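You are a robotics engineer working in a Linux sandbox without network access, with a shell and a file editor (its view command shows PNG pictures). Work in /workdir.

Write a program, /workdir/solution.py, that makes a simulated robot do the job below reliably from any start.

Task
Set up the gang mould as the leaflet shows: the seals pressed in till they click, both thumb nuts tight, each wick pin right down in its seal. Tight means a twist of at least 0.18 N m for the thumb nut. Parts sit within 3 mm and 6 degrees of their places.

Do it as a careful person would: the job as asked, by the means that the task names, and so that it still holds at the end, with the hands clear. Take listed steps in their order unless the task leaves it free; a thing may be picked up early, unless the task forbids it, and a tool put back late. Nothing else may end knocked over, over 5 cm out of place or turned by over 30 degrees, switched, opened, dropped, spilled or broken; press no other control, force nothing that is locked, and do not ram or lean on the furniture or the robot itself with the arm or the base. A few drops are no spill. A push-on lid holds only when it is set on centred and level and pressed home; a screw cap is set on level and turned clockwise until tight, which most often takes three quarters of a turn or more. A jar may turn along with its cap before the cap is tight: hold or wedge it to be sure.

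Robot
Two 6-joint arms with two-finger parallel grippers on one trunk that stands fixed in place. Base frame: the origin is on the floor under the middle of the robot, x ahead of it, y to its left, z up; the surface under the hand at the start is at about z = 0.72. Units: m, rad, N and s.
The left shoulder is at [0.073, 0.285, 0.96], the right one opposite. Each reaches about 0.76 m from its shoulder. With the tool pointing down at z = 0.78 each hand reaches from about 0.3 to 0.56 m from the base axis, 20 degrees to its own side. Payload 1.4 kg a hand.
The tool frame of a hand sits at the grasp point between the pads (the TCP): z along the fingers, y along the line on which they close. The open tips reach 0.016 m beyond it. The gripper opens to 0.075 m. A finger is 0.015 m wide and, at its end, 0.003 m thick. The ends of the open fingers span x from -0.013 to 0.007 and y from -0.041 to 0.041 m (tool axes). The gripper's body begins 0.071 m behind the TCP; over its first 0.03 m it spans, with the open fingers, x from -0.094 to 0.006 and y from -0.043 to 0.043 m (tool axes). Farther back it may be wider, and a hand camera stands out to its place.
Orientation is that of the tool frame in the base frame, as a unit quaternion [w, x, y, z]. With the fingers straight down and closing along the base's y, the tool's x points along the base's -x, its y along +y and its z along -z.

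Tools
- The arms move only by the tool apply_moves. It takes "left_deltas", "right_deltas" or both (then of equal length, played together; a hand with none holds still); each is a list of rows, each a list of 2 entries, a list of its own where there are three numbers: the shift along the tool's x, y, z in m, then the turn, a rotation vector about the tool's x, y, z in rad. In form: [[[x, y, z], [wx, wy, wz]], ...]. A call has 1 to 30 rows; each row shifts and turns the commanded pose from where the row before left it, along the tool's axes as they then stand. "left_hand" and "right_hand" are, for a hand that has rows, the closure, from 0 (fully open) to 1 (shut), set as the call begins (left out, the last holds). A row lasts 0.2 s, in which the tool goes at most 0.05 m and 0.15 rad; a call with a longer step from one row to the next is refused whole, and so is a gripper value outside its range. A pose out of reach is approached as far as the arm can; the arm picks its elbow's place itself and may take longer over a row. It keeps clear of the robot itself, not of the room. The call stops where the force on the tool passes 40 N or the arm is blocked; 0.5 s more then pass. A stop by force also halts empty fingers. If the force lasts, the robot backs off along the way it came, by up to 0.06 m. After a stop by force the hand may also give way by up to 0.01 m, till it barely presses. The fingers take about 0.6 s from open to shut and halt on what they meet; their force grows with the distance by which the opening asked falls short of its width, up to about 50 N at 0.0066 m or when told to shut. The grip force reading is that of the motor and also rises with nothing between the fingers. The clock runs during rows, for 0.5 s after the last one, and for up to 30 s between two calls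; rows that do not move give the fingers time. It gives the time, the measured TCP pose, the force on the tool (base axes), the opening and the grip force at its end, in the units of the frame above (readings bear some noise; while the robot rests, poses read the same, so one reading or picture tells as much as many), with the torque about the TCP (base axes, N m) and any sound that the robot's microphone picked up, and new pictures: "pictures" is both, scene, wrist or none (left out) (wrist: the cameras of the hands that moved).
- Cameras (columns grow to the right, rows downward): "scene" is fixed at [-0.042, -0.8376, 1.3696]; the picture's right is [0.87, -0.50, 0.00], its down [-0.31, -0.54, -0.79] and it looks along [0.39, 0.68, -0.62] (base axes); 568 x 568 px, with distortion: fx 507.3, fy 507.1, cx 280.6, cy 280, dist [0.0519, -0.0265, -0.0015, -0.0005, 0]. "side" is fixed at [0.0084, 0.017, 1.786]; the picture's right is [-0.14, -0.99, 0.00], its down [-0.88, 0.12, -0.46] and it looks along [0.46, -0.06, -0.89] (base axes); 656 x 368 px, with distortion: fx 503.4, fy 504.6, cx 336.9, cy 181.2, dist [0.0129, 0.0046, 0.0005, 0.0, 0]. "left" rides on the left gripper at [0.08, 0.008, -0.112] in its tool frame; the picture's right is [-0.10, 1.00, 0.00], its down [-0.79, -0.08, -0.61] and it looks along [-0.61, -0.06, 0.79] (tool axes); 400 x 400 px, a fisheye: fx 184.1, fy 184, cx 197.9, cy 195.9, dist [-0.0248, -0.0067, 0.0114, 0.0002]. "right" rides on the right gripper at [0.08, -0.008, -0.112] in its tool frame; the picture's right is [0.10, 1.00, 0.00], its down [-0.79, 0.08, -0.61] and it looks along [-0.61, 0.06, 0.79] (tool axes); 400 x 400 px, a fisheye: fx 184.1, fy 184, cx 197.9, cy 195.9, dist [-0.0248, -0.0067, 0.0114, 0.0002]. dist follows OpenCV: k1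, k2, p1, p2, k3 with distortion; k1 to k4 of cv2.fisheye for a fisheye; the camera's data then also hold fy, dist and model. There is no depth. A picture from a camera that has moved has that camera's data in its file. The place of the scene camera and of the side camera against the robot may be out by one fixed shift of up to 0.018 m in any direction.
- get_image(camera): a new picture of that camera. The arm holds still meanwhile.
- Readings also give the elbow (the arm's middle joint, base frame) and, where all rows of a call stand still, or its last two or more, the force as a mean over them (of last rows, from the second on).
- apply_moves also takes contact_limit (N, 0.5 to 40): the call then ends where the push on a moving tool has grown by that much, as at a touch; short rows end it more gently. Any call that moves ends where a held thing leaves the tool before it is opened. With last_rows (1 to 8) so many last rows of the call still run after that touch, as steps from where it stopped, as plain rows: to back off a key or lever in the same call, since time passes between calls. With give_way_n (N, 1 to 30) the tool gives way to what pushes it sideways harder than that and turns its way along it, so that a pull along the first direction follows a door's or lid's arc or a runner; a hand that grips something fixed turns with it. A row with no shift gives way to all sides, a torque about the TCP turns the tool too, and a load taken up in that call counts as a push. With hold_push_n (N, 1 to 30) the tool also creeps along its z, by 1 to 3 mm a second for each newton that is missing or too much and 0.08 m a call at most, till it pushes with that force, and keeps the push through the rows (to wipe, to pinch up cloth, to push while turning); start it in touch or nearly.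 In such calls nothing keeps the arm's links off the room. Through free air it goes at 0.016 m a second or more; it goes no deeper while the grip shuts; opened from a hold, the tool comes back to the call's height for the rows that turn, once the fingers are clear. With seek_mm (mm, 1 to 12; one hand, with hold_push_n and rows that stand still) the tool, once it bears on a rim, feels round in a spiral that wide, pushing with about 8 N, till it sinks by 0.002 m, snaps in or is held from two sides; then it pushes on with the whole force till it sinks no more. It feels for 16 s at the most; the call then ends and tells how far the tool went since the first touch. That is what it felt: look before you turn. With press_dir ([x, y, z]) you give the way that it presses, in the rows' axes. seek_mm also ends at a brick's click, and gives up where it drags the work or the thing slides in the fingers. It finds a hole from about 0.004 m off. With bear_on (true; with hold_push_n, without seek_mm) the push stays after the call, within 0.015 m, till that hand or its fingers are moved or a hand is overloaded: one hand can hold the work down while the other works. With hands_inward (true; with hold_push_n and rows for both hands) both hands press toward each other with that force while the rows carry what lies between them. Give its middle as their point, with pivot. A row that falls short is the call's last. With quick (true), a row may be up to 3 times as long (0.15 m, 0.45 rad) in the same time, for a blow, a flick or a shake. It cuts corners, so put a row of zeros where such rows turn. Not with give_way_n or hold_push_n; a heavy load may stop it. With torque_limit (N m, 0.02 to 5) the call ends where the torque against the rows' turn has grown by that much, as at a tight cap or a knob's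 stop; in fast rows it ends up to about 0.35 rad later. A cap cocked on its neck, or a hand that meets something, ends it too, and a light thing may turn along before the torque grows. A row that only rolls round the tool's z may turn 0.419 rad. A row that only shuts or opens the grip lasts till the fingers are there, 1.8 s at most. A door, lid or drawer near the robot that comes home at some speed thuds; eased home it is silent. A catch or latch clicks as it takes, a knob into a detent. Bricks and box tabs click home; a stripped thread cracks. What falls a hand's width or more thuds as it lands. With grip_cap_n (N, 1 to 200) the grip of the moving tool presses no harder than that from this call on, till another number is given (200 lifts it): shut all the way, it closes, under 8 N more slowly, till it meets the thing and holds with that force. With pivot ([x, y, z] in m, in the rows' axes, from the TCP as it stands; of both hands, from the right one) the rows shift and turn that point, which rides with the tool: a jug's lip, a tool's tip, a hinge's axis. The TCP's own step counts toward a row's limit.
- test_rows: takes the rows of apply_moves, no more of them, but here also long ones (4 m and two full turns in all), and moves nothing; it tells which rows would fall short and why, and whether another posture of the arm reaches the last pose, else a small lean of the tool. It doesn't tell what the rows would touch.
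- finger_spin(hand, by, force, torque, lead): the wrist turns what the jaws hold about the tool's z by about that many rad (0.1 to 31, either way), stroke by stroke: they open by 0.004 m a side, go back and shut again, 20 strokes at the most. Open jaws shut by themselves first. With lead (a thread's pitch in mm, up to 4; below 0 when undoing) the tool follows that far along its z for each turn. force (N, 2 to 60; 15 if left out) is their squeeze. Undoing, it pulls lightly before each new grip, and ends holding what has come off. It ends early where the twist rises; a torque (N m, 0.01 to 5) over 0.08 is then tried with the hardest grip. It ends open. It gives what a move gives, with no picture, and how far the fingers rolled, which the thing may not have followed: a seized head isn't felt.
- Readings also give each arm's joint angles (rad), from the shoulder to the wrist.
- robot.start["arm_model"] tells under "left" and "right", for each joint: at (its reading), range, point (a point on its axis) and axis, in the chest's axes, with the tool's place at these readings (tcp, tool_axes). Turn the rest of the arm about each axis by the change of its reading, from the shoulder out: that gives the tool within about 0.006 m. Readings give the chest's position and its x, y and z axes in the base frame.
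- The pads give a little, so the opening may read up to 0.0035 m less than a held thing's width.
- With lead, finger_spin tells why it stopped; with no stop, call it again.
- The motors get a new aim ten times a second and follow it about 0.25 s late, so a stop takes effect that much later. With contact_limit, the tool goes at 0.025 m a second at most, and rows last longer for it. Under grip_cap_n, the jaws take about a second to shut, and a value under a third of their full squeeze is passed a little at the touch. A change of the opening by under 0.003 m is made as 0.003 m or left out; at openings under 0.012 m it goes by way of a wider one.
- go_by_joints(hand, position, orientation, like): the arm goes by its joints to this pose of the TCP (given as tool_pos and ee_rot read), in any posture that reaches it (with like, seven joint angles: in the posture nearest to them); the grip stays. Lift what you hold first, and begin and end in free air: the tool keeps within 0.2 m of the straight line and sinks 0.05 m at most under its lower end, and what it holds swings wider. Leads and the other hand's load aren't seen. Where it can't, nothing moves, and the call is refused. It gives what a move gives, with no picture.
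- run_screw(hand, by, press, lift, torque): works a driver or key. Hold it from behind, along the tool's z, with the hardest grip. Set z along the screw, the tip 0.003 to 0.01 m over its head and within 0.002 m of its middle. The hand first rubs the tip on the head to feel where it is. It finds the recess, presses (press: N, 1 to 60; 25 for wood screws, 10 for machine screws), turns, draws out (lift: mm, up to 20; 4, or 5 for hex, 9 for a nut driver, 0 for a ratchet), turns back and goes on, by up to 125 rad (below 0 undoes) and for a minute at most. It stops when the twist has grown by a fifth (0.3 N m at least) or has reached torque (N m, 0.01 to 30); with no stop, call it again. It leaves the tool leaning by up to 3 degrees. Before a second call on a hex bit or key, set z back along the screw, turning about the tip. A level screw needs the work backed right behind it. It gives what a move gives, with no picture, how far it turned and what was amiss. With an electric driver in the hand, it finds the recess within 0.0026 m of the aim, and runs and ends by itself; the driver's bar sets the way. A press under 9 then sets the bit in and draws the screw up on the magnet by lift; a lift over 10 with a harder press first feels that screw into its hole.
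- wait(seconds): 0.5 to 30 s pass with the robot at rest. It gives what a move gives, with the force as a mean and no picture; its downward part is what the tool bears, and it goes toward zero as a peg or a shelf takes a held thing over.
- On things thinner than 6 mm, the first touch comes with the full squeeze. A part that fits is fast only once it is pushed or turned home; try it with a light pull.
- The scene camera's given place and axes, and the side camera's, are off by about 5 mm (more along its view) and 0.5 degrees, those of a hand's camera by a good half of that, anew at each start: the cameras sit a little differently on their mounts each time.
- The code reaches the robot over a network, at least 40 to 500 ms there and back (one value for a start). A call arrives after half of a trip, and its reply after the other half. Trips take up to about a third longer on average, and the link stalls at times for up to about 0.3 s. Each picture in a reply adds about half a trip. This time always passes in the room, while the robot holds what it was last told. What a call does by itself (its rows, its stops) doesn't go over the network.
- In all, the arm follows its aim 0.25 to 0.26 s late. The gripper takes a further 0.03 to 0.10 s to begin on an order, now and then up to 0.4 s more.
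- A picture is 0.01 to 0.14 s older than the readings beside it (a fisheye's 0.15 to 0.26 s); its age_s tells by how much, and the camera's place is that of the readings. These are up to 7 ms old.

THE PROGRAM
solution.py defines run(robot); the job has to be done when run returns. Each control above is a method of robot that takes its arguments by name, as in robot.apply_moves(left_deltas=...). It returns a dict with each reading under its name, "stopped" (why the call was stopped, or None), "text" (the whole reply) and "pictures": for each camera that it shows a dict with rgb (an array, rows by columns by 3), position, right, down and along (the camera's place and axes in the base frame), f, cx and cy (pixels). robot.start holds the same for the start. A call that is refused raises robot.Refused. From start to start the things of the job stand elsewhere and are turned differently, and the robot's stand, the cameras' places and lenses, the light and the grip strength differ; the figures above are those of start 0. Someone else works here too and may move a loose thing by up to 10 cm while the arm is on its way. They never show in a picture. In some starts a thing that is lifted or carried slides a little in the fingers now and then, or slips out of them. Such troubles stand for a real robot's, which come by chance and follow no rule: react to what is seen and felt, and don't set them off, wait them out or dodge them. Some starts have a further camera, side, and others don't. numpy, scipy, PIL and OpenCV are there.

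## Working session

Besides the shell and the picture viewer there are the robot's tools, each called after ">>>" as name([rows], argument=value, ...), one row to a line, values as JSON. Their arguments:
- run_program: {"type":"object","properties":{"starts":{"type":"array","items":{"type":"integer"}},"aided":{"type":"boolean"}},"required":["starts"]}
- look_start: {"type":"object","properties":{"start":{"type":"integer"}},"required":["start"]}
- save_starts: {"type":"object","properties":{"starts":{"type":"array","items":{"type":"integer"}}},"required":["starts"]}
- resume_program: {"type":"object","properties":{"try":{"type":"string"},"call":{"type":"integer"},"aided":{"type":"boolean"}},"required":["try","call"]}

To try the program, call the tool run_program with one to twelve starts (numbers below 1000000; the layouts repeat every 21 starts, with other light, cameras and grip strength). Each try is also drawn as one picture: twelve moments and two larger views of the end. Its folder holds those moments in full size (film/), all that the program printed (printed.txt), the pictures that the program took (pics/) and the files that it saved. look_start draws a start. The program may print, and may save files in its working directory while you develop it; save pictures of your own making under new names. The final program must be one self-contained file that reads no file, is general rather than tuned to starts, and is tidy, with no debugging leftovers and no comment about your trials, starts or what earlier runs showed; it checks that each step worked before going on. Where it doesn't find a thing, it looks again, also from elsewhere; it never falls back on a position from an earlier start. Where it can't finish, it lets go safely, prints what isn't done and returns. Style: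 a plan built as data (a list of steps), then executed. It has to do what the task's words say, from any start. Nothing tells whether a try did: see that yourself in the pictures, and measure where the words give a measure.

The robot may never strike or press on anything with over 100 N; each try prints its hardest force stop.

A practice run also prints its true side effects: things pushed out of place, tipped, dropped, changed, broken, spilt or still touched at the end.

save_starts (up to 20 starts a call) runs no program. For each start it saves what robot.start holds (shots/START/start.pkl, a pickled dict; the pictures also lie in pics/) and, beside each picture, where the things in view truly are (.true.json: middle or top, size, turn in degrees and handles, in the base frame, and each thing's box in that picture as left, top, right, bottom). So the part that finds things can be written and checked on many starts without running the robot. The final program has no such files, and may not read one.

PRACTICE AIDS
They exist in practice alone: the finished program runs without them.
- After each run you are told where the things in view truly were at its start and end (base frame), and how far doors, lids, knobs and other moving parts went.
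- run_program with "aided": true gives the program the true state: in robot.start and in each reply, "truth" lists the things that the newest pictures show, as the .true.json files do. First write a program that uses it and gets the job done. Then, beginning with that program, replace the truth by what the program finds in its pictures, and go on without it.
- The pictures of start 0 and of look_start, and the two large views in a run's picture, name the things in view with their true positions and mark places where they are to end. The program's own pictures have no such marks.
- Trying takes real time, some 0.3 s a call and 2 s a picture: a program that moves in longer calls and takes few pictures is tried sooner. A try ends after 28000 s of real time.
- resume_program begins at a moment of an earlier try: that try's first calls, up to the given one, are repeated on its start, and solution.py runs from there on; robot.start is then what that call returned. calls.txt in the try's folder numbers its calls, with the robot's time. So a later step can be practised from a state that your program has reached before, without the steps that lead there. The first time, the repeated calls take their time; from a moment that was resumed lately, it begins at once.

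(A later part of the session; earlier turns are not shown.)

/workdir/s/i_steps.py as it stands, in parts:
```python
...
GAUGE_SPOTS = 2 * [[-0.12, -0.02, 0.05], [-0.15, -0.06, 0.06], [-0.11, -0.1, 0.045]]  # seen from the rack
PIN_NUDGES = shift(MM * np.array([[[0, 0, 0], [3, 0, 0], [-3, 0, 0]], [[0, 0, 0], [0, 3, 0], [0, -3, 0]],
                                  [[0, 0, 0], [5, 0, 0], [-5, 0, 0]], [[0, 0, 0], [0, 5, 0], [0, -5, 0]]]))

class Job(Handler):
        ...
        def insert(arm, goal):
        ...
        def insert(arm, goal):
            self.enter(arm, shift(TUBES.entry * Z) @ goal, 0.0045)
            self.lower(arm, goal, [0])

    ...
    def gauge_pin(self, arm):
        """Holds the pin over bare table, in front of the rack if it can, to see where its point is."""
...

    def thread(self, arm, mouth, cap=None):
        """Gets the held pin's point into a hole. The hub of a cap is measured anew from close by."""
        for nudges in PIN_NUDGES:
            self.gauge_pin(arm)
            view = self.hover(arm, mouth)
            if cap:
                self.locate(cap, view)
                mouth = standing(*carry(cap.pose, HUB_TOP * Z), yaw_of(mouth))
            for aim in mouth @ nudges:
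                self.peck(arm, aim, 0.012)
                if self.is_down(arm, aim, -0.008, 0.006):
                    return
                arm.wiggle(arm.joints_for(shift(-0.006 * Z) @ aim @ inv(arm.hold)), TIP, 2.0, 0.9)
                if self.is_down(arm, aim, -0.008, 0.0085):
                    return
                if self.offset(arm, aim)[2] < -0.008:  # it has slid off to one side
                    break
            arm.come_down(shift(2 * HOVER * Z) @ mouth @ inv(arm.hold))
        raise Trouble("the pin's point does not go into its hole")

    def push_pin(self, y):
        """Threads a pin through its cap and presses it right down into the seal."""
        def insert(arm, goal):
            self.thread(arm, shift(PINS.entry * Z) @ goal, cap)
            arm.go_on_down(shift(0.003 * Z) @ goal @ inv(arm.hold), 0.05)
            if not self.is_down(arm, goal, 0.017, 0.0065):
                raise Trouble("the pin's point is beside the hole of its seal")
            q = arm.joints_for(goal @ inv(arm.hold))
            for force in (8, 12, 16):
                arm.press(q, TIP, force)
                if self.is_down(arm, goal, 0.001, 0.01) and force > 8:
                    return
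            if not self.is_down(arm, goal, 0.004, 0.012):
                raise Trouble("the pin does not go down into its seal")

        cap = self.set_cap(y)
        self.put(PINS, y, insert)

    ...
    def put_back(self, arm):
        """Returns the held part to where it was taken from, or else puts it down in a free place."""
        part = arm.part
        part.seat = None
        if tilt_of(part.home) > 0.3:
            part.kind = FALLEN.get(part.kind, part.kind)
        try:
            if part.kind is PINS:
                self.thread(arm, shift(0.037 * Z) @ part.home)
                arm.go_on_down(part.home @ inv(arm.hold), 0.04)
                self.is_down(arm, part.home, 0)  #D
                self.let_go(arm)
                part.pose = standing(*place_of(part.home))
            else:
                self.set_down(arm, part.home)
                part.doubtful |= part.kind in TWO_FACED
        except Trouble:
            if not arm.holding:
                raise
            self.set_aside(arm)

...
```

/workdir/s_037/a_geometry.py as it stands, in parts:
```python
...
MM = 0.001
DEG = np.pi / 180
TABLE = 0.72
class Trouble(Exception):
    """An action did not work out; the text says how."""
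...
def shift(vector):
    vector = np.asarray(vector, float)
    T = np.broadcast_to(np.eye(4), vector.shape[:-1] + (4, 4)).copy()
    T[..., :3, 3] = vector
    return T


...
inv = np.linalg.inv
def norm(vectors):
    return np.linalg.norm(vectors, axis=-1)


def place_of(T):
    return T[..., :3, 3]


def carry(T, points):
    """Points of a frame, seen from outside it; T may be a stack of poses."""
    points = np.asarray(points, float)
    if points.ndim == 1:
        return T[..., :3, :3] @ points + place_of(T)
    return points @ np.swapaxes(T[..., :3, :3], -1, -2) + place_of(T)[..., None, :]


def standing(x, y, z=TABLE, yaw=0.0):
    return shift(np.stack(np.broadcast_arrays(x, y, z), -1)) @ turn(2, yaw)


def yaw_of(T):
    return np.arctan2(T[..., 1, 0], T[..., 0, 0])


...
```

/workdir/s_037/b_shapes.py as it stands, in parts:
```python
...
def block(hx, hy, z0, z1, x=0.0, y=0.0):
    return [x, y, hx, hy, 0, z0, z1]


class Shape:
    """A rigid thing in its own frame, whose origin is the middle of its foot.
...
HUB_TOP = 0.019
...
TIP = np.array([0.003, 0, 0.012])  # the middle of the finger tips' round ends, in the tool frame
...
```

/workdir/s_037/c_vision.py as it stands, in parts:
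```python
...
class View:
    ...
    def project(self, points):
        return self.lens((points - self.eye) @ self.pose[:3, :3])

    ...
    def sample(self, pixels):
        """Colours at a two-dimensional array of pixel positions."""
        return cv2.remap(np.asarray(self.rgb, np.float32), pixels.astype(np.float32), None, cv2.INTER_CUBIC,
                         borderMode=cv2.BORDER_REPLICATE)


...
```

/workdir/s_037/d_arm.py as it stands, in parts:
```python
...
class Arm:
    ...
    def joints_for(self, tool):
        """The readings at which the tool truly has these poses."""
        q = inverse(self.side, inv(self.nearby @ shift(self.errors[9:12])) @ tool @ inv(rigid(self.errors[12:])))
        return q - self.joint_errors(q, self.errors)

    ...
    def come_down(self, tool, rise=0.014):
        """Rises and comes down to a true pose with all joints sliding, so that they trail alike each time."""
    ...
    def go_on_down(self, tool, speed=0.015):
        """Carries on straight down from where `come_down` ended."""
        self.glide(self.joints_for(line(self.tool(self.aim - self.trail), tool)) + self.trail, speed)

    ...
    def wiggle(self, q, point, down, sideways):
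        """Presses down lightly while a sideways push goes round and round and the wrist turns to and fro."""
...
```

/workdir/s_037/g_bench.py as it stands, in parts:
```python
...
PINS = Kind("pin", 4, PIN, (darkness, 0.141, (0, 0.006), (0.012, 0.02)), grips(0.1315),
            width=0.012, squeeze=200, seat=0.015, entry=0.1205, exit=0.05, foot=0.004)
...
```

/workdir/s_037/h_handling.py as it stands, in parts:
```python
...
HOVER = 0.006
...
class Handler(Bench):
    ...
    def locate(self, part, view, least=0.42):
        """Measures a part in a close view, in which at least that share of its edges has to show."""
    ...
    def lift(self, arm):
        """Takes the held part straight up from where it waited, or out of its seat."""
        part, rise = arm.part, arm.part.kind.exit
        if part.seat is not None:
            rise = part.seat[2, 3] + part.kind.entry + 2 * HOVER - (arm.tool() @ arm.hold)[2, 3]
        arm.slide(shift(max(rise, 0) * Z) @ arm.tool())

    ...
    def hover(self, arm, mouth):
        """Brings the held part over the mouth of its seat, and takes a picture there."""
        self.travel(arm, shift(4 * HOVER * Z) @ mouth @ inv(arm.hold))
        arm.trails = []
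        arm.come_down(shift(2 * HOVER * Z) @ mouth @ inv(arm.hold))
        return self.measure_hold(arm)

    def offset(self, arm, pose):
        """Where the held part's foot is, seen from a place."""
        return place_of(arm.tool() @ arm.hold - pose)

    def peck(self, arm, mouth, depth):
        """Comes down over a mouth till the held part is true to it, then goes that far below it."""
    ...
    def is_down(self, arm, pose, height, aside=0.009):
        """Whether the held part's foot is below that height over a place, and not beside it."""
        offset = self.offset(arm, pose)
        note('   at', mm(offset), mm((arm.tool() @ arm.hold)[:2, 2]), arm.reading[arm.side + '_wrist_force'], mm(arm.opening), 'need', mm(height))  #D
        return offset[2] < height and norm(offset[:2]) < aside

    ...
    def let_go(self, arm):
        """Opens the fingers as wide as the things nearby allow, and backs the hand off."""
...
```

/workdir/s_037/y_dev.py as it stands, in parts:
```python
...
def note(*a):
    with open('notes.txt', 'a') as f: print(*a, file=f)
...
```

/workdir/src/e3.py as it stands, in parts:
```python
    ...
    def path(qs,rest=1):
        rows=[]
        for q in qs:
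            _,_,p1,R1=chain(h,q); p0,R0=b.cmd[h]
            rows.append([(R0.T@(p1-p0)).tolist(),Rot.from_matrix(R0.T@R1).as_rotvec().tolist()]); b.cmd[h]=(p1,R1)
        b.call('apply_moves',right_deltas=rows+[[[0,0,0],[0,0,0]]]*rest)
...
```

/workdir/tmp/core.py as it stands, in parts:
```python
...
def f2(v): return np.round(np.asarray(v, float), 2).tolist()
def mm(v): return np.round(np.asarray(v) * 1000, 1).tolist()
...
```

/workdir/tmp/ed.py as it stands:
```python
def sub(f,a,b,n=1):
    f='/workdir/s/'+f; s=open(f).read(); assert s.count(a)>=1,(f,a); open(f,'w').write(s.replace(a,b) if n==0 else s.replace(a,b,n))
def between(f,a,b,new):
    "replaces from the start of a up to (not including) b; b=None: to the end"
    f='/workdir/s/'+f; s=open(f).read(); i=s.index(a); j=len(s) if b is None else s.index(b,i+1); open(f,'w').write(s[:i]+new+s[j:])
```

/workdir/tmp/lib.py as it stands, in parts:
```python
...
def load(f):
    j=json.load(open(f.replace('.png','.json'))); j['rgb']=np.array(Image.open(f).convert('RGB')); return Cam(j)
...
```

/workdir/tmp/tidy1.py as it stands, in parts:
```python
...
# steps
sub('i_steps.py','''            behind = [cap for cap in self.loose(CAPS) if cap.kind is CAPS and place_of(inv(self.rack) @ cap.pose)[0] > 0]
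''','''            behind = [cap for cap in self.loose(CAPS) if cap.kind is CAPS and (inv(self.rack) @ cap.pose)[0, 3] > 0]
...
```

View /workdir/tmp/a.png

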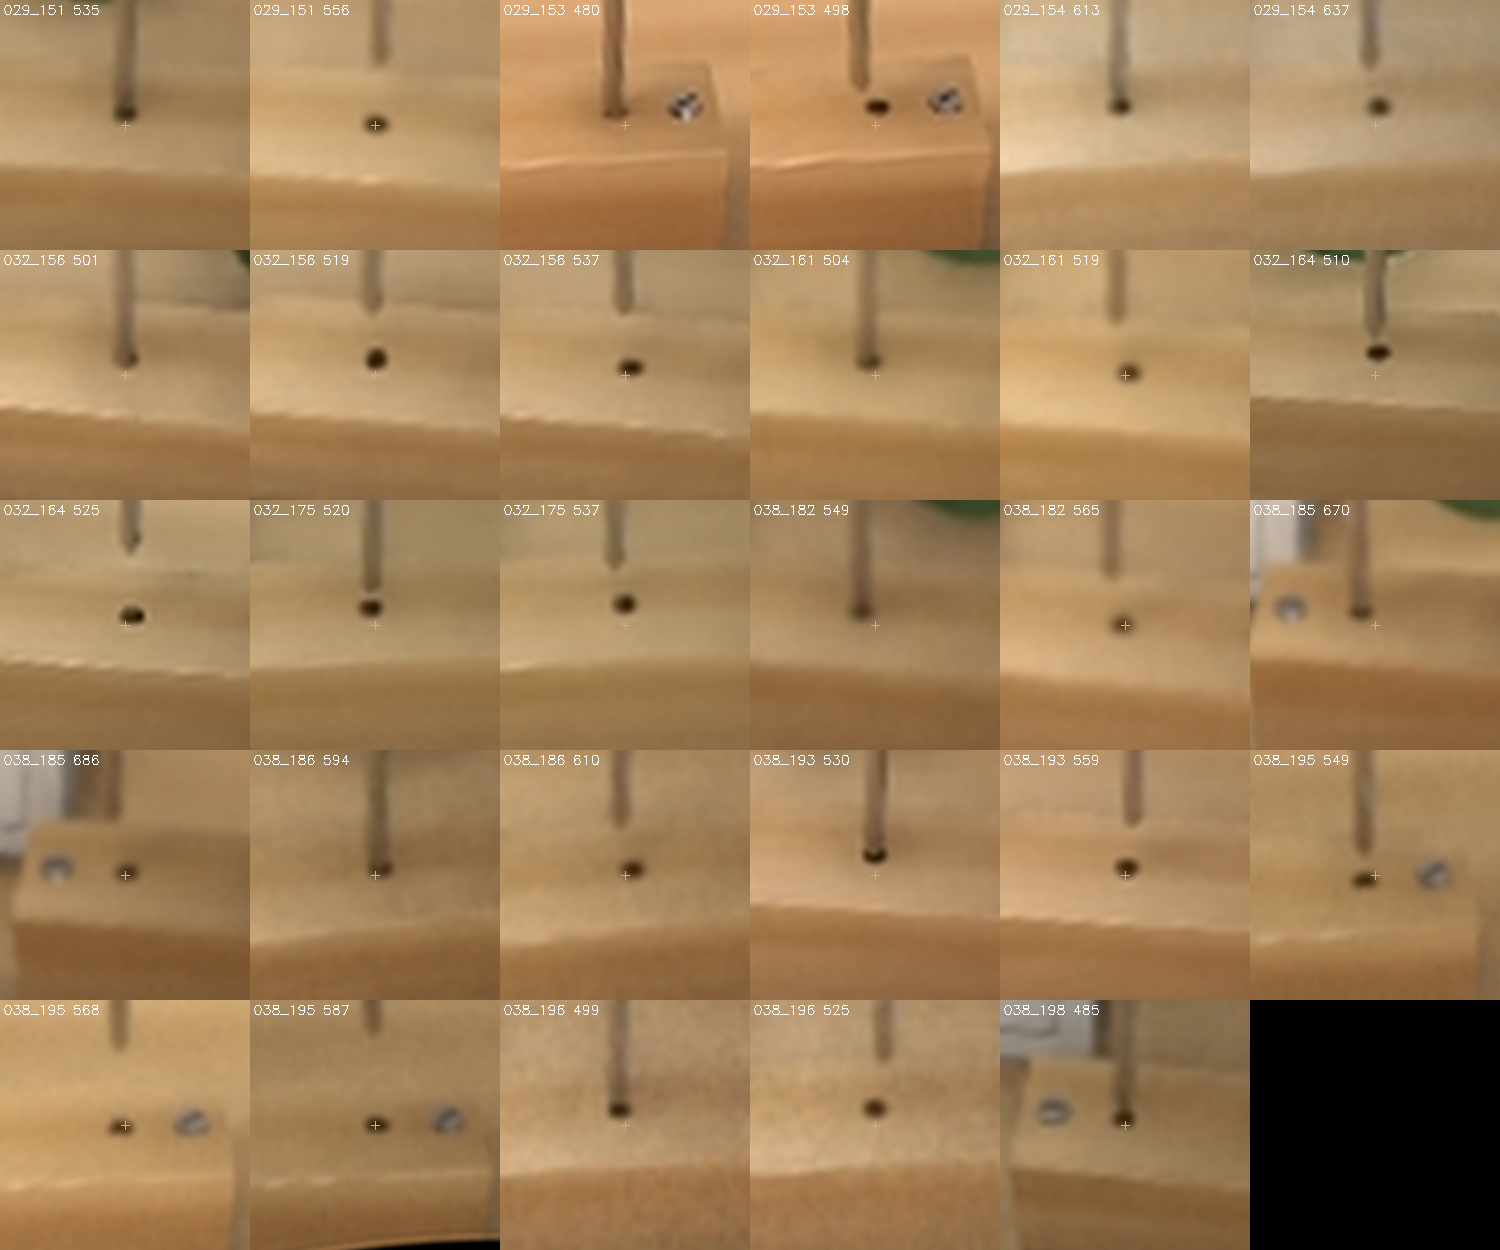

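```bash
cd /workdir && python - <<'E'
import glob
for run in sorted(glob.glob('runs/029_*')+glob.glob('runs/032_*')+glob.glob('runs/038_*')):
    L=open(run+'/notes.txt').read().split('\n')
    i=next((i for i,l in enumerate(L) if l.startswith('drag')),None)
    if i is None: continue
    j=next(k for k in range(i,len(L)) if 'let go' in L[k])
    out=[]
    for l in L[i:j]:
        if l.startswith('   at'): out.append(l.split(']')[0][6:].replace(' ','')+']')
        elif l.startswith('   rod'): out.append('|rod'+l.split()[1])
        elif 'locate cap' in l: out.append('CAP')
    print(run[5:], L[i].split()[2], ' '.join(out))
E
```

```text
029_start151 45.0, |rod-1.5 CAP [1.9,0.4,-7.2] [-11.2,-0.1,-19.5] [0.1,1.1,-9.8] |rod-2.0 [-1.2,-0.0,-12.4] [-1.0,0.1,-0.7]
029_start153 55.0, |rod2.0 CAP [3.6,1.1,-6.6] [-13.6,3.3,-20.5] [0.1,0.1,-11.6] |rod-3.0 [2.4,-0.6,-10.5] [2.1,-0.7,0.7]
029_start154 45.0, |rod0.5 CAP [6.9,-2.4,-1.1] [5.6,0.4,-1.7] [4.8,0.6,-6.1] [1.4,0.7,-6.3] [2.1,-1.0,-8.1] |rod-1.5 [2.0,-1.3,-11.5] [1.9,-1.3,1.4]
032_start156 35.0, |rod0.0 CAP [-2.9,0.1,-13.3] |rod-1.5 [10.6,1.7,1.7] [9.9,1.4,1.5] [4.3,-0.5,1.3] [4.3,1.3,1.5] [6.7,0.5,1.4] [6.7,1.5,1.1] |rod0.0 |rod17.5 |rod3.5 |rod0.5 [-0.0,-0.4,-11.3] [0.3,-0.3,0.6]
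032_start161 45.0, |rod-0.5 CAP [0.5,0.7,-10.4] |rod-1.5 [-1.0,0.7,-13.3] [-0.6,-0.4,0.3]
032_start164 55.0, |rod1.0 CAP [-1.2,0.9,-13.8] |rod-1.5 [0.4,-1.0,-11.5] [0.2,-0.6,1.5]
032_start175 45.0, |rod1.0 CAP [0.5,0.0,-8.5] |rod-1.5 [2.1,-1.1,-10.4] [2.4,-1.4,1.3]
038_start182 45.0, |rod-1.0 CAP [0.5,1.3,-10.6] |rod-1.5 [9.7,1.5,0.1] [8.6,2.3,0.1] [9.1,0.5,0.2] [6.7,1.1,0.0] [2.0,-0.6,-9.4] [-0.7,-0.3,0.5]
038_start185 55.0, |rod-1.5 CAP [-0.1,0.7,-12.5] |rod-2.0 [8.2,1.8,1.2] [4.9,2.6,0.6] [9.3,0.7,0.7] [6.2,2.2,0.8] [1.8,-1.0,-8.2] [-0.7,-1.1,0.2]
038_start186 40.0, |rod-2.5 CAP [0.1,0.7,-9.7] |rod-1.5 [-0.1,0.5,-12.8] [-0.2,-0.1,0.6]
038_start193 45.0, |rod1.0 CAP [1.1,1.5,-7.6] [-12.4,-1.4,-19.4] |rod-2.0 CAP [-0.3,-0.0,-8.7] |rod-1.0 [10.6,-0.6,0.3] [8.1,-0.9,0.4] [10.4,-0.1,0.6] [7.7,-1.8,0.2] [2.2,-0.1,-8.7] [-0.6,-0.2,1.5]
038_start195 55.0, |rod-8.5 CAP [9.7,0.9,2.2] [10.4,2.9,1.6] [0.1,-0.4,-8.9] |rod-2.5 [12.2,-0.8,3.1] [11.8,-0.8,2.6] [10.5,-0.8,-3.0] [7.8,1.3,-7.3] [11.2,-0.5,3.2] [11.8,0.0,2.7] |rod-6.5 [12.5,-0.8,3.6] [12.1,-1.4,3.3] [14.4,-1.1,0.8] [8.4,0.9,-6.0] [13.1,-1.0,3.7] [6.2,1.6,-7.5] |rod3.0 [13.4,-1.3,0.6] [7.2,0.3,-7.3] [0.8,0.7,-11.4] [7.0,0.6,6.3]
038_start196 45.0, |rod1.0 CAP [1.8,1.5,-7.7] [-13.6,2.9,-18.9] |rod-1.5 CAP [1.3,2.0,-8.9] |rod-1.5 [1.5,-0.5,-11.7] [1.9,-0.0,0.6]
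038_start198 35.0, |rod-1.0 CAP [-0.4,-0.1,-10.4] |rod-1.5 [-0.3,0.3,-11.1] [0.2,0.6,1.2]
```

```bash
cd /workdir && cat > tmp/holes2.py <<'E'
exec(open('/workdir/tmp/core.py').read())
C=pickle.load(open('tmp/holes.pkl','rb')); seen=set()
res={'151':'0','153':'0','154':'0','156':'fail,0','161':'0','164':'0','175':'0','182':'-3','185':'-3','186':'0','193':'-3','195':'fail','196':'0','198':'0'}
def find_hole(view, place):
    offsets = np.stack(np.meshgrid(*[np.arange(-8, 8.1, 0.5) * MM] * 2, [0]), -1)[:, :, 0]
    light = cv2.GaussianBlur(view.sample(view.project(place + offsets)).sum(-1), (0, 0), 2)
    return offsets.reshape(-1, 3)[light.argmin()], light.min()/np.median(light)
for r,n,h,d in C:
    v=object.__new__(View); v.__dict__=d
    if r not in seen: seen.add(r); continue
    ray=v.eye-h
    print(r[5:],n,res[r[-3:]].ljust(7),'elev',int(np.arctan2(ray[2]-.037,norm(ray[:2]))/DEG),'z',mm(h[2]),*[ (mm(find_hole(v,p)[0][:2])) for p in (h+.037*Z,h+.04*Z,np.r_[h[:2],TABLE+.04],np.r_[h[:2],TABLE+.042])], f2(find_hole(v,h+.037*Z)[1]))
E
python tmp/holes2.py
```

```text
029_start151 556 0       elev 52 z 722.8 [0.5, -0.5] [-2.0, -0.5] [0.5, -0.5] [-1.5, -0.5] 0.45
029_start153 498 0       elev 45 z 720.6 [8.0, -1.5] [4.5, -1.0] [5.0, -1.0] [3.0, -1.0] 0.24
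029_start154 637 0       elev 52 z 721.7 [5.5, -1.5] [3.0, -1.5] [4.5, -1.5] [3.0, -1.5] 0.44
032_start156 519 fail,0  elev 57 z 723.5 [3.5, 0.0] [1.5, 0.0] [3.5, 0.0] [2.5, 0.0] 0.31
032_start156 537 fail,0  elev 54 z 723.5 [1.5, -1.0] [-0.5, -1.5] [2.0, -1.0] [0.5, -1.0] 0.37
032_start161 519 0       elev 52 z 721.6 [2.0, -1.0] [-0.5, -1.0] [0.5, -1.0] [-1.0, -1.0] 0.49
032_start164 525 0       elev 46 z 723.2 [2.5, -1.5] [-0.5, -2.0] [2.5, -1.5] [0.5, -2.0] 0.34
032_start175 537 0       elev 52 z 721.4 [7.0, -1.0] [4.0, -0.5] [5.5, -1.0] [3.5, -0.5] 0.31
038_start182 565 -3      elev 51 z 722.0 [1.0, 0.5] [-1.5, 0.0] [0.0, 0.5] [-1.5, 0.0] 0.56
038_start185 686 -3      elev 46 z 722.6 [1.5, -0.5] [-1.5, -1.0] [1.0, -0.5] [-1.0, -0.5] 0.54
038_start186 610 0       elev 53 z 722.1 [2.0, -2.0] [-0.5, -1.5] [1.0, -2.0] [-0.5, -1.5] 0.43
038_start193 559 -3      elev 51 z 723.4 [1.5, -0.5] [-1.0, -0.5] [2.0, -0.5] [0.5, -0.5] 0.39
038_start195 568 fail    elev 47 z 724.7 [-2.0, 1.0] [-5.0, 1.0] [-0.5, 0.5] [-2.5, 1.0] 0.51
038_start195 587 fail    elev 46 z 724.7 [-1.5, -0.5] [-4.5, 0.0] [0.0, -0.5] [-2.0, -0.5] 0.45
038_start196 525 0       elev 52 z 721.7 [5.5, -0.5] [3.0, -0.5] [4.0, -0.5] [2.5, -0.5] 0.4
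```

```bash
cd /workdir && sed -n 148,160p s/b_shapes.py && python tmp/pins.py 2>/dev/null | tail -5; cat x/exp_one.py; cat tmp/pins.py | head -30; ls runs/038_start195/ck runs/038_start182/ck runs/038_start193/ck runs/038_start185/ck | grep cap
```

```text
PIN = Shape([drum(0.0064, 0.129, 0.1457), drum(0.0015, 0, 0.129)],
            [rim(0.0064, 0.129, DARK, NEAR, count=12), rim(0.0064, 0.1457, DARK, FAR, count=12)],
            [(0.0064, 0.129, 0.1457, 0, DARK), (0.0017, 0.008, 0.126, 0, DARK)])
RACKED_PIN = Shape(PIN.solids, [PIN.edges], [PIN.flanks[0], (0.0017, 0.045, 0.126, 0, DARK)])
PIN_POINT = 0.0015  # the height at which the rod is last seen
RACK = Shape([block(0.014, 0.09, 0, 0.04)])
MOULD = Shape([block(0.028, 0.158, 0, 0.125), block(0.023, 0.104, 0, 0.136)])
REST = Shape([block(0.036, 0.004, -0.012, 0, y=y) for y in (-0.117, 0.117)] + [block(0.005, 0.117, -0.012, -0.008)])
TRUNK = Shape([block(0.147, 0.42, 0.797, 0.851)] + [drum(0.05, 0.8, 1.044, y, x=0.049) for y in (-0.3, 0.3)])
RACK_HOLES = (np.arange(4) - 1.5) * 0.046
LEAFLET_LEAN = turn(1, 30 * DEG)
LEAFLET = Shape([block(0.1, 0.214, 0, 0.297, x=0.1)],
                [stroke(-0.2126 * Y, 0.2126 * Y, -Z, BLUISH, step=0.01)]
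['038_start187', 20, [[0.8, 0.5, -5.3, 1.8, 5.4], [-2.0, -1.2, -11.5, 8.5, 2.9]], [[0.8, 0.0, 9.6, 1.6, 0.8], [-3.9, 0.3, -2.8, 2.2, 5.7], [-4.5, -0.1, -3.6, 1.6, 9.6]]]
['038_start189', 30, [[0.6, 1.9, -5.6, 0.1, 5.7], [-4.1, -1.1, -11.2, 4.2, 1.2]], [[0.9, 1.5, 9.4, 1.4, 0.7], [-4.9, -0.0, -4.4, 0.7, 6.0], [-6.0, -0.0, -5.5, 1.6, 9.0]]]
['038_start193', 45, [[0.4, 2.7, -4.2, 6.0, -1.2], [-2.8, -3.2, -16.0, 4.4, -3.4]], [[1.2, 2.4, 10.8, 1.3, 1.0], [-6.9, -3.5, -3.4, 0.3, 7.6], [-5.7, -1.5, -4.2, 1.4, 10.8]]]
['038_start195', 65, [[0.5, 1.4, -2.9, 2.8, 1.7], [-3.8, -4.1, -16.4, 4.5, -1.3]], [[-1.4, -1.1, 6.8, 2.8, 3.1], [-1.0, -1.0, -1.5, 6.4, 8.4], [-0.6, -0.7, -2.0, 12.4, 9.2]]]
['038_start197', 50, [[1.2, 2.0, -5.0, 4.3, 1.8], [-2.3, -2.4, -17.3, 1.1, -1.7]], [[0.6, 1.2, 11.2, 0.4, 1.0], [-3.9, -3.4, -3.9, 3.3, 9.6], [-2.6, -2.6, -4.9, 4.8, 9.8]]]
_perform = perform
def perform(job, step):
    _perform(job, step); print('step done', step.text); del PLAN[:]; raise Trouble('enough')
run = wrapped(run)
import glob,re,sys,ast,numpy as np
rows=[]
for d in sorted(glob.glob('runs/02[89]_start*')+glob.glob('runs/03[2-9]_start*')):
    L=open(d+'/notes.txt').read().split('\n')
    cur=None
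    for l in L:
        if l.startswith('move pin'): m=l.split(); cur=[d[5:],int(float(m[4].strip(','))),[],[]]; rows.append(cur)
        elif l.startswith(('move','drag','== ck','TROUBLE')): cur=None
        if not cur: continue
        if l.startswith('   at'):
            v=[ast.literal_eval(x) for x in re.findall(r'\[[^\]]*\]',l)]
            (cur[2] if l.endswith('-8.0') else cur[3]).append(v[0]+[round(float(np.hypot(*v[2][:2])),1),v[2][2]])
print(len(rows))
A=np.array([r[2][0] for r in rows if len(r[2])==1]); print('first peck ok',len(A),np.round(np.percentile(A,[0,5,50,95,100],axis=0),1))
for k in range(3):
    B=np.array([r[3][k] for r in rows if len(r[3])>k]); print(k,len(B),np.round(np.percentile(np.c_[B,np.hypot(B[:,0],B[:,1])],[0,5,50,95,99,100],axis=0),1))
for r in rows:
    if len(r[2])>1 or len(r[3])>3 or (len(r[3])>1 and r[3][1][2]>1): print(r)
0495_986.00_set_cap.pkl
0519_1031.90_set_cap.pkl
0539_1067.80_set_cap.pkl
0600_1185.10_set_cap.pkl
0611_1248.80_set_cap.pkl
0634_1295.60_set_cap.pkl
0658_1341.30_set_cap.pkl
0727_1474.70_set_cap.pkl
0473_970.90_set_cap.pkl
0495_1012.30_set_cap.pkl
0520_1057.20_set_cap.pkl
0594_1200.50_set_cap.pkl
0485_994.30_set_cap.pkl
0511_1042.70_set_cap.pkl
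0537_1093.60_set_cap.pkl
0638_1297.90_set_cap.pkl
```

```bash
cd /workdir && python tmp/pins.py | cut -c1-330 | head -60; sed -n 165,205p s/e_finding.py
```

```text
188
first peck ok 163 [[ -1.7  -1.5 -14.5   0.6  -3.1]
 [ -1.3  -1.  -13.3   1.   -1.2]
 [ -0.3  -0.1 -11.8   2.8   0.9]
 [  0.7   0.7 -10.    8.7   3.1]
 [  1.1   1.3  -8.6  10.3   4.3]]
0 186 [[-2.6 -2.   5.4  0.1 -2.1  0.1]
 [-1.3 -0.9  6.9  0.3 -0.4  0.4]
 [ 1.   0.9  9.2  1.1  0.8  1.7]
 [ 2.8  2.5 11.4  6.8  2.3  3.3]
 [ 3.5  2.8 13.1  8.4  2.9  4.1]
 [ 6.1  5.7 13.8  8.8  3.3  8.3]]
1 186 [[-9.1 -5.1 -5.8  0.2  3.7  0.5]
 [-6.9 -3.8 -4.7  0.4  4.9  2.8]
 [-4.3 -1.7 -3.1  2.3  7.8  4.9]
 [-1.9  0.6 -1.   6.4 10.3  7.4]
 [-0.1  2.   0.8  7.5 11.   8.9]
 [ 4.   8.2  7.5 10.4 11.1 10.2]]
2 186 [[-8.4 -5.2 -7.6  0.2  7.4  0.2]
 [-6.8 -3.6 -5.7  0.6  8.8  1.9]
 [-4.4 -1.6 -3.9  2.7 11.2  4.9]
 [-0.8  0.8 -1.8  7.  13.6  7.1]
 [ 0.1  2.7 -0.2  9.8 14.6  8.4]
 [ 7.3  9.9  6.5 12.4 15.6 12.3]]
['028_start127', 20, [[2.5, -0.6, -5.0, 2.5, 2.5], [-2.9, -0.5, -12.1, 0.4, -1.2]], [[1.2, 2.2, 6.9, 5.5, 1.1], [-2.0, 0.6, -2.7, 3.1, 8.3], [-2.2, -0.6, -3.2, 1.6, 11.9]]]
['028_start132', 45, [[0.8, 1.8, -3.6, 3.3, 3.7], [-2.9, -3.0, -15.9, 3.8, 0.6]], [[0.8, 1.3, 11.3, 0.9, 0.6], [-6.5, -4.0, -2.7, 0.2, 7.3], [-5.3, -3.2, -3.2, 0.8, 11.8]]]
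['028_start140', 35, [[1.4, 1.1, -3.0, 4.7, 4.4], [-5.4, -1.2, -15.9, 3.1, -3.1]], [[-1.0, -2.0, 10.2, 1.1, 1.1], [-7.6, -0.6, -3.0, 2.6, 8.4], [-6.1, -2.3, -4.4, 1.8, 12.0]]]
['028_start143', 45, [[0.3, 0.3, -4.4, 2.5, 3.3], [-4.5, -3.4, -21.8, 10.0, -5.3]], [[-0.6, -0.3, 9.3, 1.6, 2.2], [-4.6, -3.1, -3.1, 2.3, 8.1], [-2.3, -1.2, -3.4, 3.3, 11.7]]]
['028_start144', 30, [[1.4, 2.4, -5.2, 4.1, -0.4], [-2.7, -2.2, -15.2, 2.5, 0.5]], [[2.2, 2.4, 9.1, 3.0, 0.8], [-2.7, -2.8, -3.1, 3.2, 8.2], [-2.5, -3.5, -4.0, 1.4, 11.2]]]
['029_start147', 20, [[1.5, 0.1, -5.3, 8.3, 7.3], [-3.6, -2.1, -12.9, 2.3, 1.0]], [[-0.2, 2.1, 7.4, 1.4, 1.1], [-3.6, -0.9, -4.1, 0.9, 7.0], [-5.0, -0.9, -5.0, 2.5, 11.2]]]
['029_start148', 25, [[2.7, 2.4, -5.3, 4.1, 2.5], [-1.8, -1.9, -12.2, 4.8, 2.0]], [[2.2, 2.2, 8.9, 5.6, 0.9], [-2.7, -2.1, -2.9, 2.2, 10.3], [-3.6, -2.1, -3.4, 2.5, 12.8]]]
['029_start152', 40, [[0.8, 2.1, -3.2, 8.6, 6.6], [-2.5, -3.6, -16.0, 1.7, -0.1]], [[-1.2, -1.2, 5.7, 0.6, 1.2], [-3.1, -0.7, -2.2, 2.8, 9.8], [-2.6, -0.1, -2.7, 0.2, 14.0]]]
['029_start153', 35, [[1.1, 1.0, -3.6, 1.1, 1.0], [-3.3, -1.6, -15.6, 1.2, -0.5]], [[0.2, 0.9, 10.4, 7.4, 1.2], [-4.7, -2.6, -1.7, 1.3, 7.5], [-4.8, -3.6, -2.6, 7.5, 12.4]]]
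['029_start155', 50, [[2.0, 1.7, -4.6, 4.6, 2.8], [-2.2, -3.2, -18.9, 0.7, -0.6]], [[1.3, 1.0, 6.9, 4.0, 0.0], [-0.2, -1.8, -3.2, 1.2, 9.8], [0.4, 0.3, -4.0, 7.0, 10.8]]]
['029_start155', 40, [[0.4, 3.3, -4.5, 10.1, 5.7], [-2.8, -2.1, -18.4, 0.6, 0.0]], [[0.2, 3.1, 9.3, 8.4, 1.0], [-3.1, -2.6, -3.4, 2.1, 8.2], [-3.6, -2.6, -4.1, 1.0, 12.9]]]
['029_start157', 40, [[0.9, 0.6, -3.1, 2.9, 3.0], [-4.8, -3.6, -17.6, 8.2, -3.5]], [[-1.4, -1.0, 9.8, 1.2, 1.7], [-3.7, -2.5, -2.9, 1.6, 7.8], [-1.5, -0.0, -3.6, 0.6, 13.4]]]
['032_start161', 45, [[1.4, 2.0, -3.5, 3.1, 3.3], [-6.1, -0.9, -12.8, 0.9, 0.4], [2.2, 1.2, -9.6, 4.0, 1.2]], [[6.1, 5.7, 13.8, 8.1, -0.1], [4.0, 8.2, 7.5, 3.7, 9.5], [7.3, 9.9, 6.5, 2.1, 9.3], [13.6, 18.6, -7.0, 5.9, 7.5], [13.6, 18.6, -7.0, 5.9, 7.5]]]
['032_start164', 40, [[1.7, 1.5, -3.5, 1.6, 0.4], [-2.9, -2.8, -11.6, 0.6, 0.6]], [[1.2, 1.3, 10.1, 0.6, 0.3], [-4.0, -4.4, -1.7, 1.3, 8.7], [-4.6, -4.8, -2.3, 1.6, 10.3]]]
['032_start167', 25, [[2.0, 1.8, -2.7, 1.8, 2.6], [-3.5, -0.9, -14.3, 1.8, -1.6]], [[-0.9, 0.2, 5.4, 0.3, 0.3], [-3.1, -0.1, -1.2, 3.8, 7.2], [-4.4, -0.1, -1.9, 0.5, 12.4]]]
['032_start173', 40, [[0.9, 0.5, -3.5, 3.3, 3.2], [-1.7, -4.8, -14.4, 1.7, 1.1]], [[-2.0, 0.1, 8.3, 8.6, 0.5], [-4.1, -3.9, -1.9, 1.7, 10.3], [-0.7, -2.0, -2.4, 1.5, 12.5]]]
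['038_start182', 40, [[1.0, 0.6, -4.2, 0.9, 1.7], [-5.6, -1.7, -13.1, 0.9, 0.2]], [[-1.6, -0.1, 7.8, 3.3, 0.1], [-8.8, -0.9, -3.9, 3.9, 9.7], [-8.4, -0.8, -5.4, 4.2, 9.0]]]
['038_start185', 50, [[2.3, 1.5, -4.0, 3.0, 1.9], [-3.0, -1.7, -16.2, 0.9, -0.6]], [[0.4, 0.7, 8.8, 1.4, 1.3], [-3.9, -3.2, -2.6, 6.7, 7.0], [0.0, -0.9, -2.6, 4.9, 10.8]]]
['038_start187', 20, [[0.8, 0.5, -5.3, 1.8, 5.4], [-2.0, -1.2, -11.5, 8.5, 2.9]], [[0.8, 0.0, 9.6, 1.6, 0.8], [-3.9, 0.3, -2.8, 2.2, 5.7], [-4.5, -0.1, -3.6, 1.6, 9.6]]]
['038_start189', 30, [[0.6, 1.9, -5.6, 0.1, 5.7], [-4.1, -1.1, -11.2, 4.2, 1.2]], [[0.9, 1.5, 9.4, 1.4, 0.7], [-4.9, -0.0, -4.4, 0.7, 6.0], [-6.0, -0.0, -5.5, 1.6, 9.0]]]
['038_start193', 45, [[0.4, 2.7, -4.2, 6.0, -1.2], [-2.8, -3.2, -16.0, 4.4, -3.4]], [[1.2, 2.4, 10.8, 1.3, 1.0], [-6.9, -3.5, -3.4, 0.3, 7.6], [-5.7, -1.5, -4.2, 1.4, 10.8]]]
['038_start195', 65, [[0.5, 1.4, -2.9, 2.8, 1.7], [-3.8, -4.1, -16.4, 4.5, -1.3]], [[-1.4, -1.1, 6.8, 2.8, 3.1], [-1.0, -1.0, -1.5, 6.4, 8.4], [-0.6, -0.7, -2.0, 12.4, 9.2]]]
['038_start197', 50, [[1.2, 2.0, -5.0, 4.3, 1.8], [-2.3, -2.4, -17.3, 1.1, -1.7]], [[0.6, 1.2, 11.2, 0.4, 1.0], [-3.9, -3.4, -3.9, 3.3, 9.6], [-2.6, -2.6, -4.9, 4.8, 9.8]]]
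    frame = shift(carry(pose, shape.middle * Z))
    match = fit(keys, [(shape, pose)], spread(0.005, 0.0003, 0.02, 0.1), (5, 4, 3, 2, 1.5), frame, blockers)
    match.pose = match.pose @ inv(frame) @ pose
    return match


def ways_of_lying(views, kind, foot, blockers):
    """The poses in which a fallen part may rest near `foot`, each with how well it agrees with the views."""
    shape, keys, ways = kind.shape, [view.keyed(kind.key) for view in views], []
    tube, slack = kind.name == "tube", spread(0.0007, 0.0007, 0.001, 0.001)
    along = np.arange(-9, 82 if tube else 10, 3) * MM
    offsets = shift(list(product(along, np.arange(-9, 10, 3) * MM, [0])))
    for tilt in np.array(kind.rests) * DEG:
        yaws = np.linspace(0, 2 * np.pi, 2 * int((shape.length + 0.015) * np.sin(tilt) / 0.003) or 1, endpoint=False)
        trials = standing(*foot, yaws)[:, None] @ offsets @ shape.lying(tilt)
        scores = np.array([contrast(keys, shape, poses, min(shape.solids[:, 4].min(), 3 * MM), 60) for poses in trials])
        best = scores.max(1).argmax()
        for k in {best, (best + len(yaws) // 2) % len(yaws)}:
            pose, agreement = fit_tumbled(keys, shape, trials[k, scores[k].argmax()], blockers).pose, []
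            for view, key in zip(views, keys):
                match = fit([key], [(shape, pose)], slack, (3, 2, 1.5, 1), None, blockers)
                mark = collar_shows(view, match.pose) if tube else hole_shows(view, match.pose, shape.holes)
                agreement.append(0.5 * match.support + contrast([key], shape, pose[None], 1.5 * MM)[0] + 0.3 * mark)
            ways.append((np.mean(agreement), pose))
    return sorted(ways, key=lambda way: -way[0])


def find_rack(scores):
    """The place where four pin heads stand in a row."""
    best = (0, None)
    for yaw in np.arange(-30, 31) * DEG:
        holes = carry(turn(2, yaw), RACK_HOLES[:, None] * Y)[:, :2] / CELL
        shifts = [np.array([[1, 0, -j], [0, 1, -i]]) for i, j in holes]
        row = np.min([cv2.warpAffine(scores, matrix, scores.shape[::-1]) for matrix in shifts], 0)
        if row.max() > best[0]:
            best = row.max(), standing(*GRID.reshape(-1, 2)[row.argmax()], TABLE, yaw)
    if best[0] < 0.2:
        raise Trouble("the pins are not in view")
    return best[1]
```

```bash
cd /workdir && python - <<'E'
import sys; sys.path.insert(0,'tmp')
from ed import *
sub('b_shapes.py', "RACK = Shape([block(0.014, 0.09, 0, 0.04)])", "RACK_TOP = 0.0425\nRACK = Shape([block(0.014, 0.09, 0, 0.04)])", 1)
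s=open('s/e_finding.py').read().rstrip('\n')
s+='''


def find_hole(view, mouth):
    """The pose of a mouth, moved level onto the dark spot that the view shows near it."""
    offsets = np.stack(np.meshgrid(*[np.arange(-7, 7.1, 0.5) * MM] * 2, [0]), -1)[:, :, 0]
    light = cv2.GaussianBlur(view.sample(view.project(place_of(mouth) + offsets)).sum(-1), (0, 0), 2)
    return shift(offsets.reshape(-1, 3)[light.argmin()] * (light.min() < 0.75 * np.median(light))) @ mouth


'''
open('s/e_finding.py','w').write(s)
sub('i_steps.py', "[[[0, 0, 0], [3, 0, 0], [-3, 0, 0]],", "[[[0, 0, 0], [-3, 0, 0], [3, 0, 0]],", 1)
sub('i_steps.py', "[[0, 0, 0], [5, 0, 0], [-5, 0, 0]],", "[[0, 0, 0], [-5, 0, 0], [5, 0, 0]],", 1)
between('i_steps.py', '    def thread(self', '    def push_pin', '''    def thread(self, arm, mouth, cap=None):
        """Gets the held pin's point into the hub of a cap, or else into a hole of the rack; returns where it went in."""
        for nudges in PIN_NUDGES:
            self.gauge_pin(arm)
            view = self.hover(arm, mouth)
            if cap:
                self.locate(cap, view)
                mouth = standing(*carry(cap.pose, HUB_TOP * Z), yaw_of(mouth))
            for aim in (mouth if cap else find_hole(view, mouth)) @ nudges:
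                note('   aim', mm(place_of(aim - mouth)))  #D
                self.peck(arm, aim, 0.012)
                if self.is_down(arm, aim, -0.008, 0.006):
                    return aim
                arm.wiggle(arm.joints_for(shift(-0.006 * Z) @ aim @ inv(arm.hold)), TIP, 2.0, 0.9)
                if self.is_down(arm, aim, -0.008, 0.0085):
                    return aim
                if self.offset(arm, aim)[2] < -0.006:  # it has slid off to one side, or turned in the fingers
                    break
            arm.come_down(shift(2 * HOVER * Z) @ mouth @ inv(arm.hold))
        raise Trouble("the pin's point does not go into its hole")

    def rack_pin(self, arm):
        """Stands the held pin in the hole of the rack that it came from."""
        pin = arm.part
        for _ in range(2):
            mouth = self.thread(arm, standing(*place_of(pin.home)[:2], TABLE + RACK_TOP, yaw_of(pin.home)))
            foot = shift((PINS.foot - RACK_TOP) * Z) @ mouth
            arm.go_on_down(foot @ inv(arm.hold), 0.04)
            if self.is_down(arm, foot, 0.004, 0.006):
                self.let_go(arm)
                pin.pose = standing(*place_of(pin.home))
                return
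            self.lift(arm)
        raise Trouble("the pin does not go down into the rack")

''')
sub('i_steps.py', '''                self.thread(arm, shift(0.037 * Z) @ part.home)
                arm.go_on_down(part.home @ inv(arm.hold), 0.04)
                self.is_down(arm, part.home, 0)  #D
                self.let_go(arm)
                part.pose = standing(*place_of(part.home))
''', '''                self.rack_pin(arm)
''', 1)
E
cat tmp/ed.py; tail -c 300 s/e_finding.py | cat -A | tail -4; head -3 s/f_paths.py; sed -n '/def thread/,/def push_pin/p' s/i_steps.py | head -60; ./build.sh x/exp_one.py; ls runs/038_start195/ck/0537* runs/038_start182/ck/0539* runs/038_start193/ck/0520* runs/038_start185/ck/0658* | sed 's#^#/workdir/#' > ckpt/use.txt; cat ckpt/use.txt
```

```text
def sub(f,a,b,n=1):
    f='/workdir/s/'+f; s=open(f).read(); assert s.count(a)>=1,(f,a); open(f,'w').write(s.replace(a,b) if n==0 else s.replace(a,b,n))
def between(f,a,b,new):
    "replaces from the start of a up to (not including) b; b=None: to the end"
    f='/workdir/s/'+f; s=open(f).read(); i=s.index(a); j=len(s) if b is None else s.index(b,i+1); open(f,'w').write(s[:i]+new+s[j:])
    light = cv2.GaussianBlur(view.sample(view.project(place_of(mouth) + offsets)).sum(-1), (0, 0), 2)$
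    return shift(offsets.reshape(-1, 3)[light.argmin()] * (light.min() < 0.75 * np.median(light))) @ mouth$
$
$
# ---------------------------------------------------------------- keeping clear of things


    def thread(self, arm, mouth, cap=None):
        """Gets the held pin's point into the hub of a cap, or else into a hole of the rack; returns where it went in."""
        for nudges in PIN_NUDGES:
            self.gauge_pin(arm)
            view = self.hover(arm, mouth)
            if cap:
                self.locate(cap, view)
                mouth = standing(*carry(cap.pose, HUB_TOP * Z), yaw_of(mouth))
            for aim in (mouth if cap else find_hole(view, mouth)) @ nudges:
                note('   aim', mm(place_of(aim - mouth)))  #D
                self.peck(arm, aim, 0.012)
                if self.is_down(arm, aim, -0.008, 0.006):
                    return aim
                arm.wiggle(arm.joints_for(shift(-0.006 * Z) @ aim @ inv(arm.hold)), TIP, 2.0, 0.9)
                if self.is_down(arm, aim, -0.008, 0.0085):
                    return aim
                if self.offset(arm, aim)[2] < -0.006:  # it has slid off to one side, or turned in the fingers
                    break
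            arm.come_down(shift(2 * HOVER * Z) @ mouth @ inv(arm.hold))
        raise Trouble("the pin's point does not go into its hole")

    def rack_pin(self, arm):
        """Stands the held pin in the hole of the rack that it came from."""
        pin = arm.part
        for _ in range(2):
            mouth = self.thread(arm, standing(*place_of(pin.home)[:2], TABLE + RACK_TOP, yaw_of(pin.home)))
            foot = shift((PINS.foot - RACK_TOP) * Z) @ mouth
            arm.go_on_down(foot @ inv(arm.hold), 0.04)
            if self.is_down(arm, foot, 0.004, 0.006):
                self.let_go(arm)
                pin.pose = standing(*place_of(pin.home))
                return
            self.lift(arm)
        raise Trouble("the pin does not go down into the rack")

    def push_pin(self, y):
2323 solution.py
/workdir/runs/038_start182/ck/0539_1067.80_set_cap.pkl
/workdir/runs/038_start185/ck/0658_1341.30_set_cap.pkl
/workdir/runs/038_start193/ck/0520_1057.20_set_cap.pkl
/workdir/runs/038_start195/ck/0537_1093.60_set_cap.pkl
```

>>> resume_program(try="038_start195", call=537)

```text
start 195: the program ran to its end; ended at 1299 s after 111 calls; force stops 0; side effects: none; picture: runs/039_start195/film.png
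truly, at the start (base frame, m): mould tube middle [0.525, 0.241, 0.772], turned 93.0 degrees; centring cap middle [0.329, -0.359, 0.729], turned -65.0 degrees; wick pin middle [0.559, -0.216, 0.797], turned -90.0 degrees; mould tube middle [0.524, 0.321, 0.772], turned -110.0 degrees; centring cap middle [0.318, -0.236, 0.729], turned 54.0 degrees; wick pin middle [0.559, -0.262, 0.797], turned -90.0 degrees; mould tube middle [0.259, 0.102, 0.772], turned -44.0 degrees; centring cap middle [0.734, -0.274, 0.729], turned 19.0 degrees; wick pin middle [0.56, -0.307, 0.797], turned -90.0 degrees; mould tube middle [0.298, 0.386, 0.772], turned -60.0 degrees; centring cap middle [0.272, -0.042, 0.729], turned 3.0 degrees; wick pin middle [0.561, -0.354, 0.797], turned -90.0 degrees; clamp plate middle [0.34, 0.015, 0.736], turned -90.0 degrees; tip seal middle [0.295, 0.245, 0.729], turned -111.0 degrees; tip seal middle [0.38, 0.368, 0.729], turned -90.0 degrees; tip seal middle [0.369, 0.241, 0.729], turned 173.0 degrees
truly, at the end (base frame, m): mould tube middle [0.475, 0.095, 0.792], turned 15.0 degrees; centring cap middle [0.474, -0.012, 0.846], turned 38.0 degrees; wick pin middle [0.559, -0.216, 0.797], turned -90.0 degrees; mould tube middle [0.474, -0.012, 0.792], turned -178.0 degrees; centring cap middle [0.474, 0.042, 0.846], turned 46.0 degrees; wick pin middle [0.559, -0.262, 0.797], turned -90.0 degrees; mould tube middle [0.474, -0.066, 0.792], turned -43.0 degrees; centring cap middle [0.474, -0.067, 0.846], turned 160.0 degrees; wick pin middle [0.56, -0.307, 0.797], turned -90.0 degrees; mould tube middle [0.474, 0.042, 0.792], turned -148.0 degrees; centring cap middle [0.474, 0.095, 0.846], turned 36.0 degrees; wick pin middle [0.559, -0.355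, 0.797], turned -90.0 degrees; clamp plate middle [0.475, 0.014, 0.82], turned -90.0 degrees; tip seal middle [0.475, -0.012, 0.741], turned -77.0 degrees; tip seal middle [0.475, 0.042, 0.741], turned -148.0 degrees; tip seal middle [0.475, 0.096, 0.741], turned -135.0 degrees
Could not yet set cap 4 on its tube: the cap is not where it was.
step done set cap 4 on its tube
Stopping: enough. Not done: set cap 4 on its tube; push wick pin 1 down into its seal; push wick pin 2 down into its seal; push wick pin 3 down into its seal; push wick pin 4 down into its seal.
```

>>> resume_program(try="038_start182", call=539)

```text
start 182: the program ran to its end; ended at 1203 s after 74 calls; force stops 0; side effects: none; picture: runs/040_start182/film.png
truly, at the start (base frame, m): mould tube middle [0.715, 0.287, 0.772], turned -177.0 degrees; centring cap middle [0.453, -0.224, 0.729], turned -115.0 degrees; wick pin middle [0.609, -0.216, 0.797], turned -90.0 degrees; mould tube middle [0.531, 0.415, 0.772], turned -49.0 degrees; centring cap middle [0.369, -0.256, 0.729], turned -126.0 degrees; wick pin middle [0.609, -0.262, 0.797], turned -90.0 degrees; mould tube middle [0.59, 0.248, 0.772], turned 101.0 degrees; centring cap middle [0.305, 0.005, 0.729], turned -145.0 degrees; wick pin middle [0.61, -0.307, 0.797], turned -90.0 degrees; mould tube middle [0.541, 0.341, 0.772], turned -178.0 degrees; centring cap middle [0.706, -0.286, 0.729], turned 140.0 degrees; wick pin middle [0.611, -0.354, 0.797], turned -90.0 degrees; clamp plate middle [0.39, 0.015, 0.736], turned -90.0 degrees; tip seal middle [0.38, 0.25, 0.729], turned -82.0 degrees; tip seal middle [0.401, 0.416, 0.729], turned 170.0 degrees; tip seal middle [0.464, 0.231, 0.729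], turned -62.0 degrees
truly, at the end (base frame, m): mould tube middle [0.524, 0.096, 0.792], turned 155.0 degrees; centring cap middle [0.524, 0.042, 0.846], turned -74.0 degrees; wick pin middle [0.609, -0.216, 0.797], turned -90.0 degrees; mould tube middle [0.524, -0.012, 0.792], turned -109.0 degrees; centring cap middle [0.524, -0.012, 0.846], turned -114.0 degrees; wick pin middle [0.609, -0.262, 0.797], turned -91.0 degrees; mould tube middle [0.524, 0.042, 0.792], turned 53.0 degrees; centring cap middle [0.525, 0.096, 0.846], turned -112.0 degrees; wick pin middle [0.61, -0.307, 0.797], turned -90.0 degrees; mould tube middle [0.525, -0.067, 0.792], turned 133.0 degrees; centring cap middle [0.524, -0.067, 0.846], turned -149.0 degrees; wick pin middle [0.611, -0.354, 0.797], turned -90.0 degrees; clamp plate middle [0.525, 0.015, 0.82], turned -90.0 degrees; tip seal middle [0.525, 0.042, 0.741], turned -101.0 degrees; tip seal middle [0.525, -0.012, 0.741], turned 122.0 degrees; tip seal middle [0.525, 0.096, 0.741], turned -20.0 degrees
step done set cap 4 on its tube
Stopping: enough. Not done: set cap 4 on its tube; push wick pin 1 down into its seal; push wick pin 2 down into its seal; push wick pin 3 down into its seal; push wick pin 4 down into its seal.
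```

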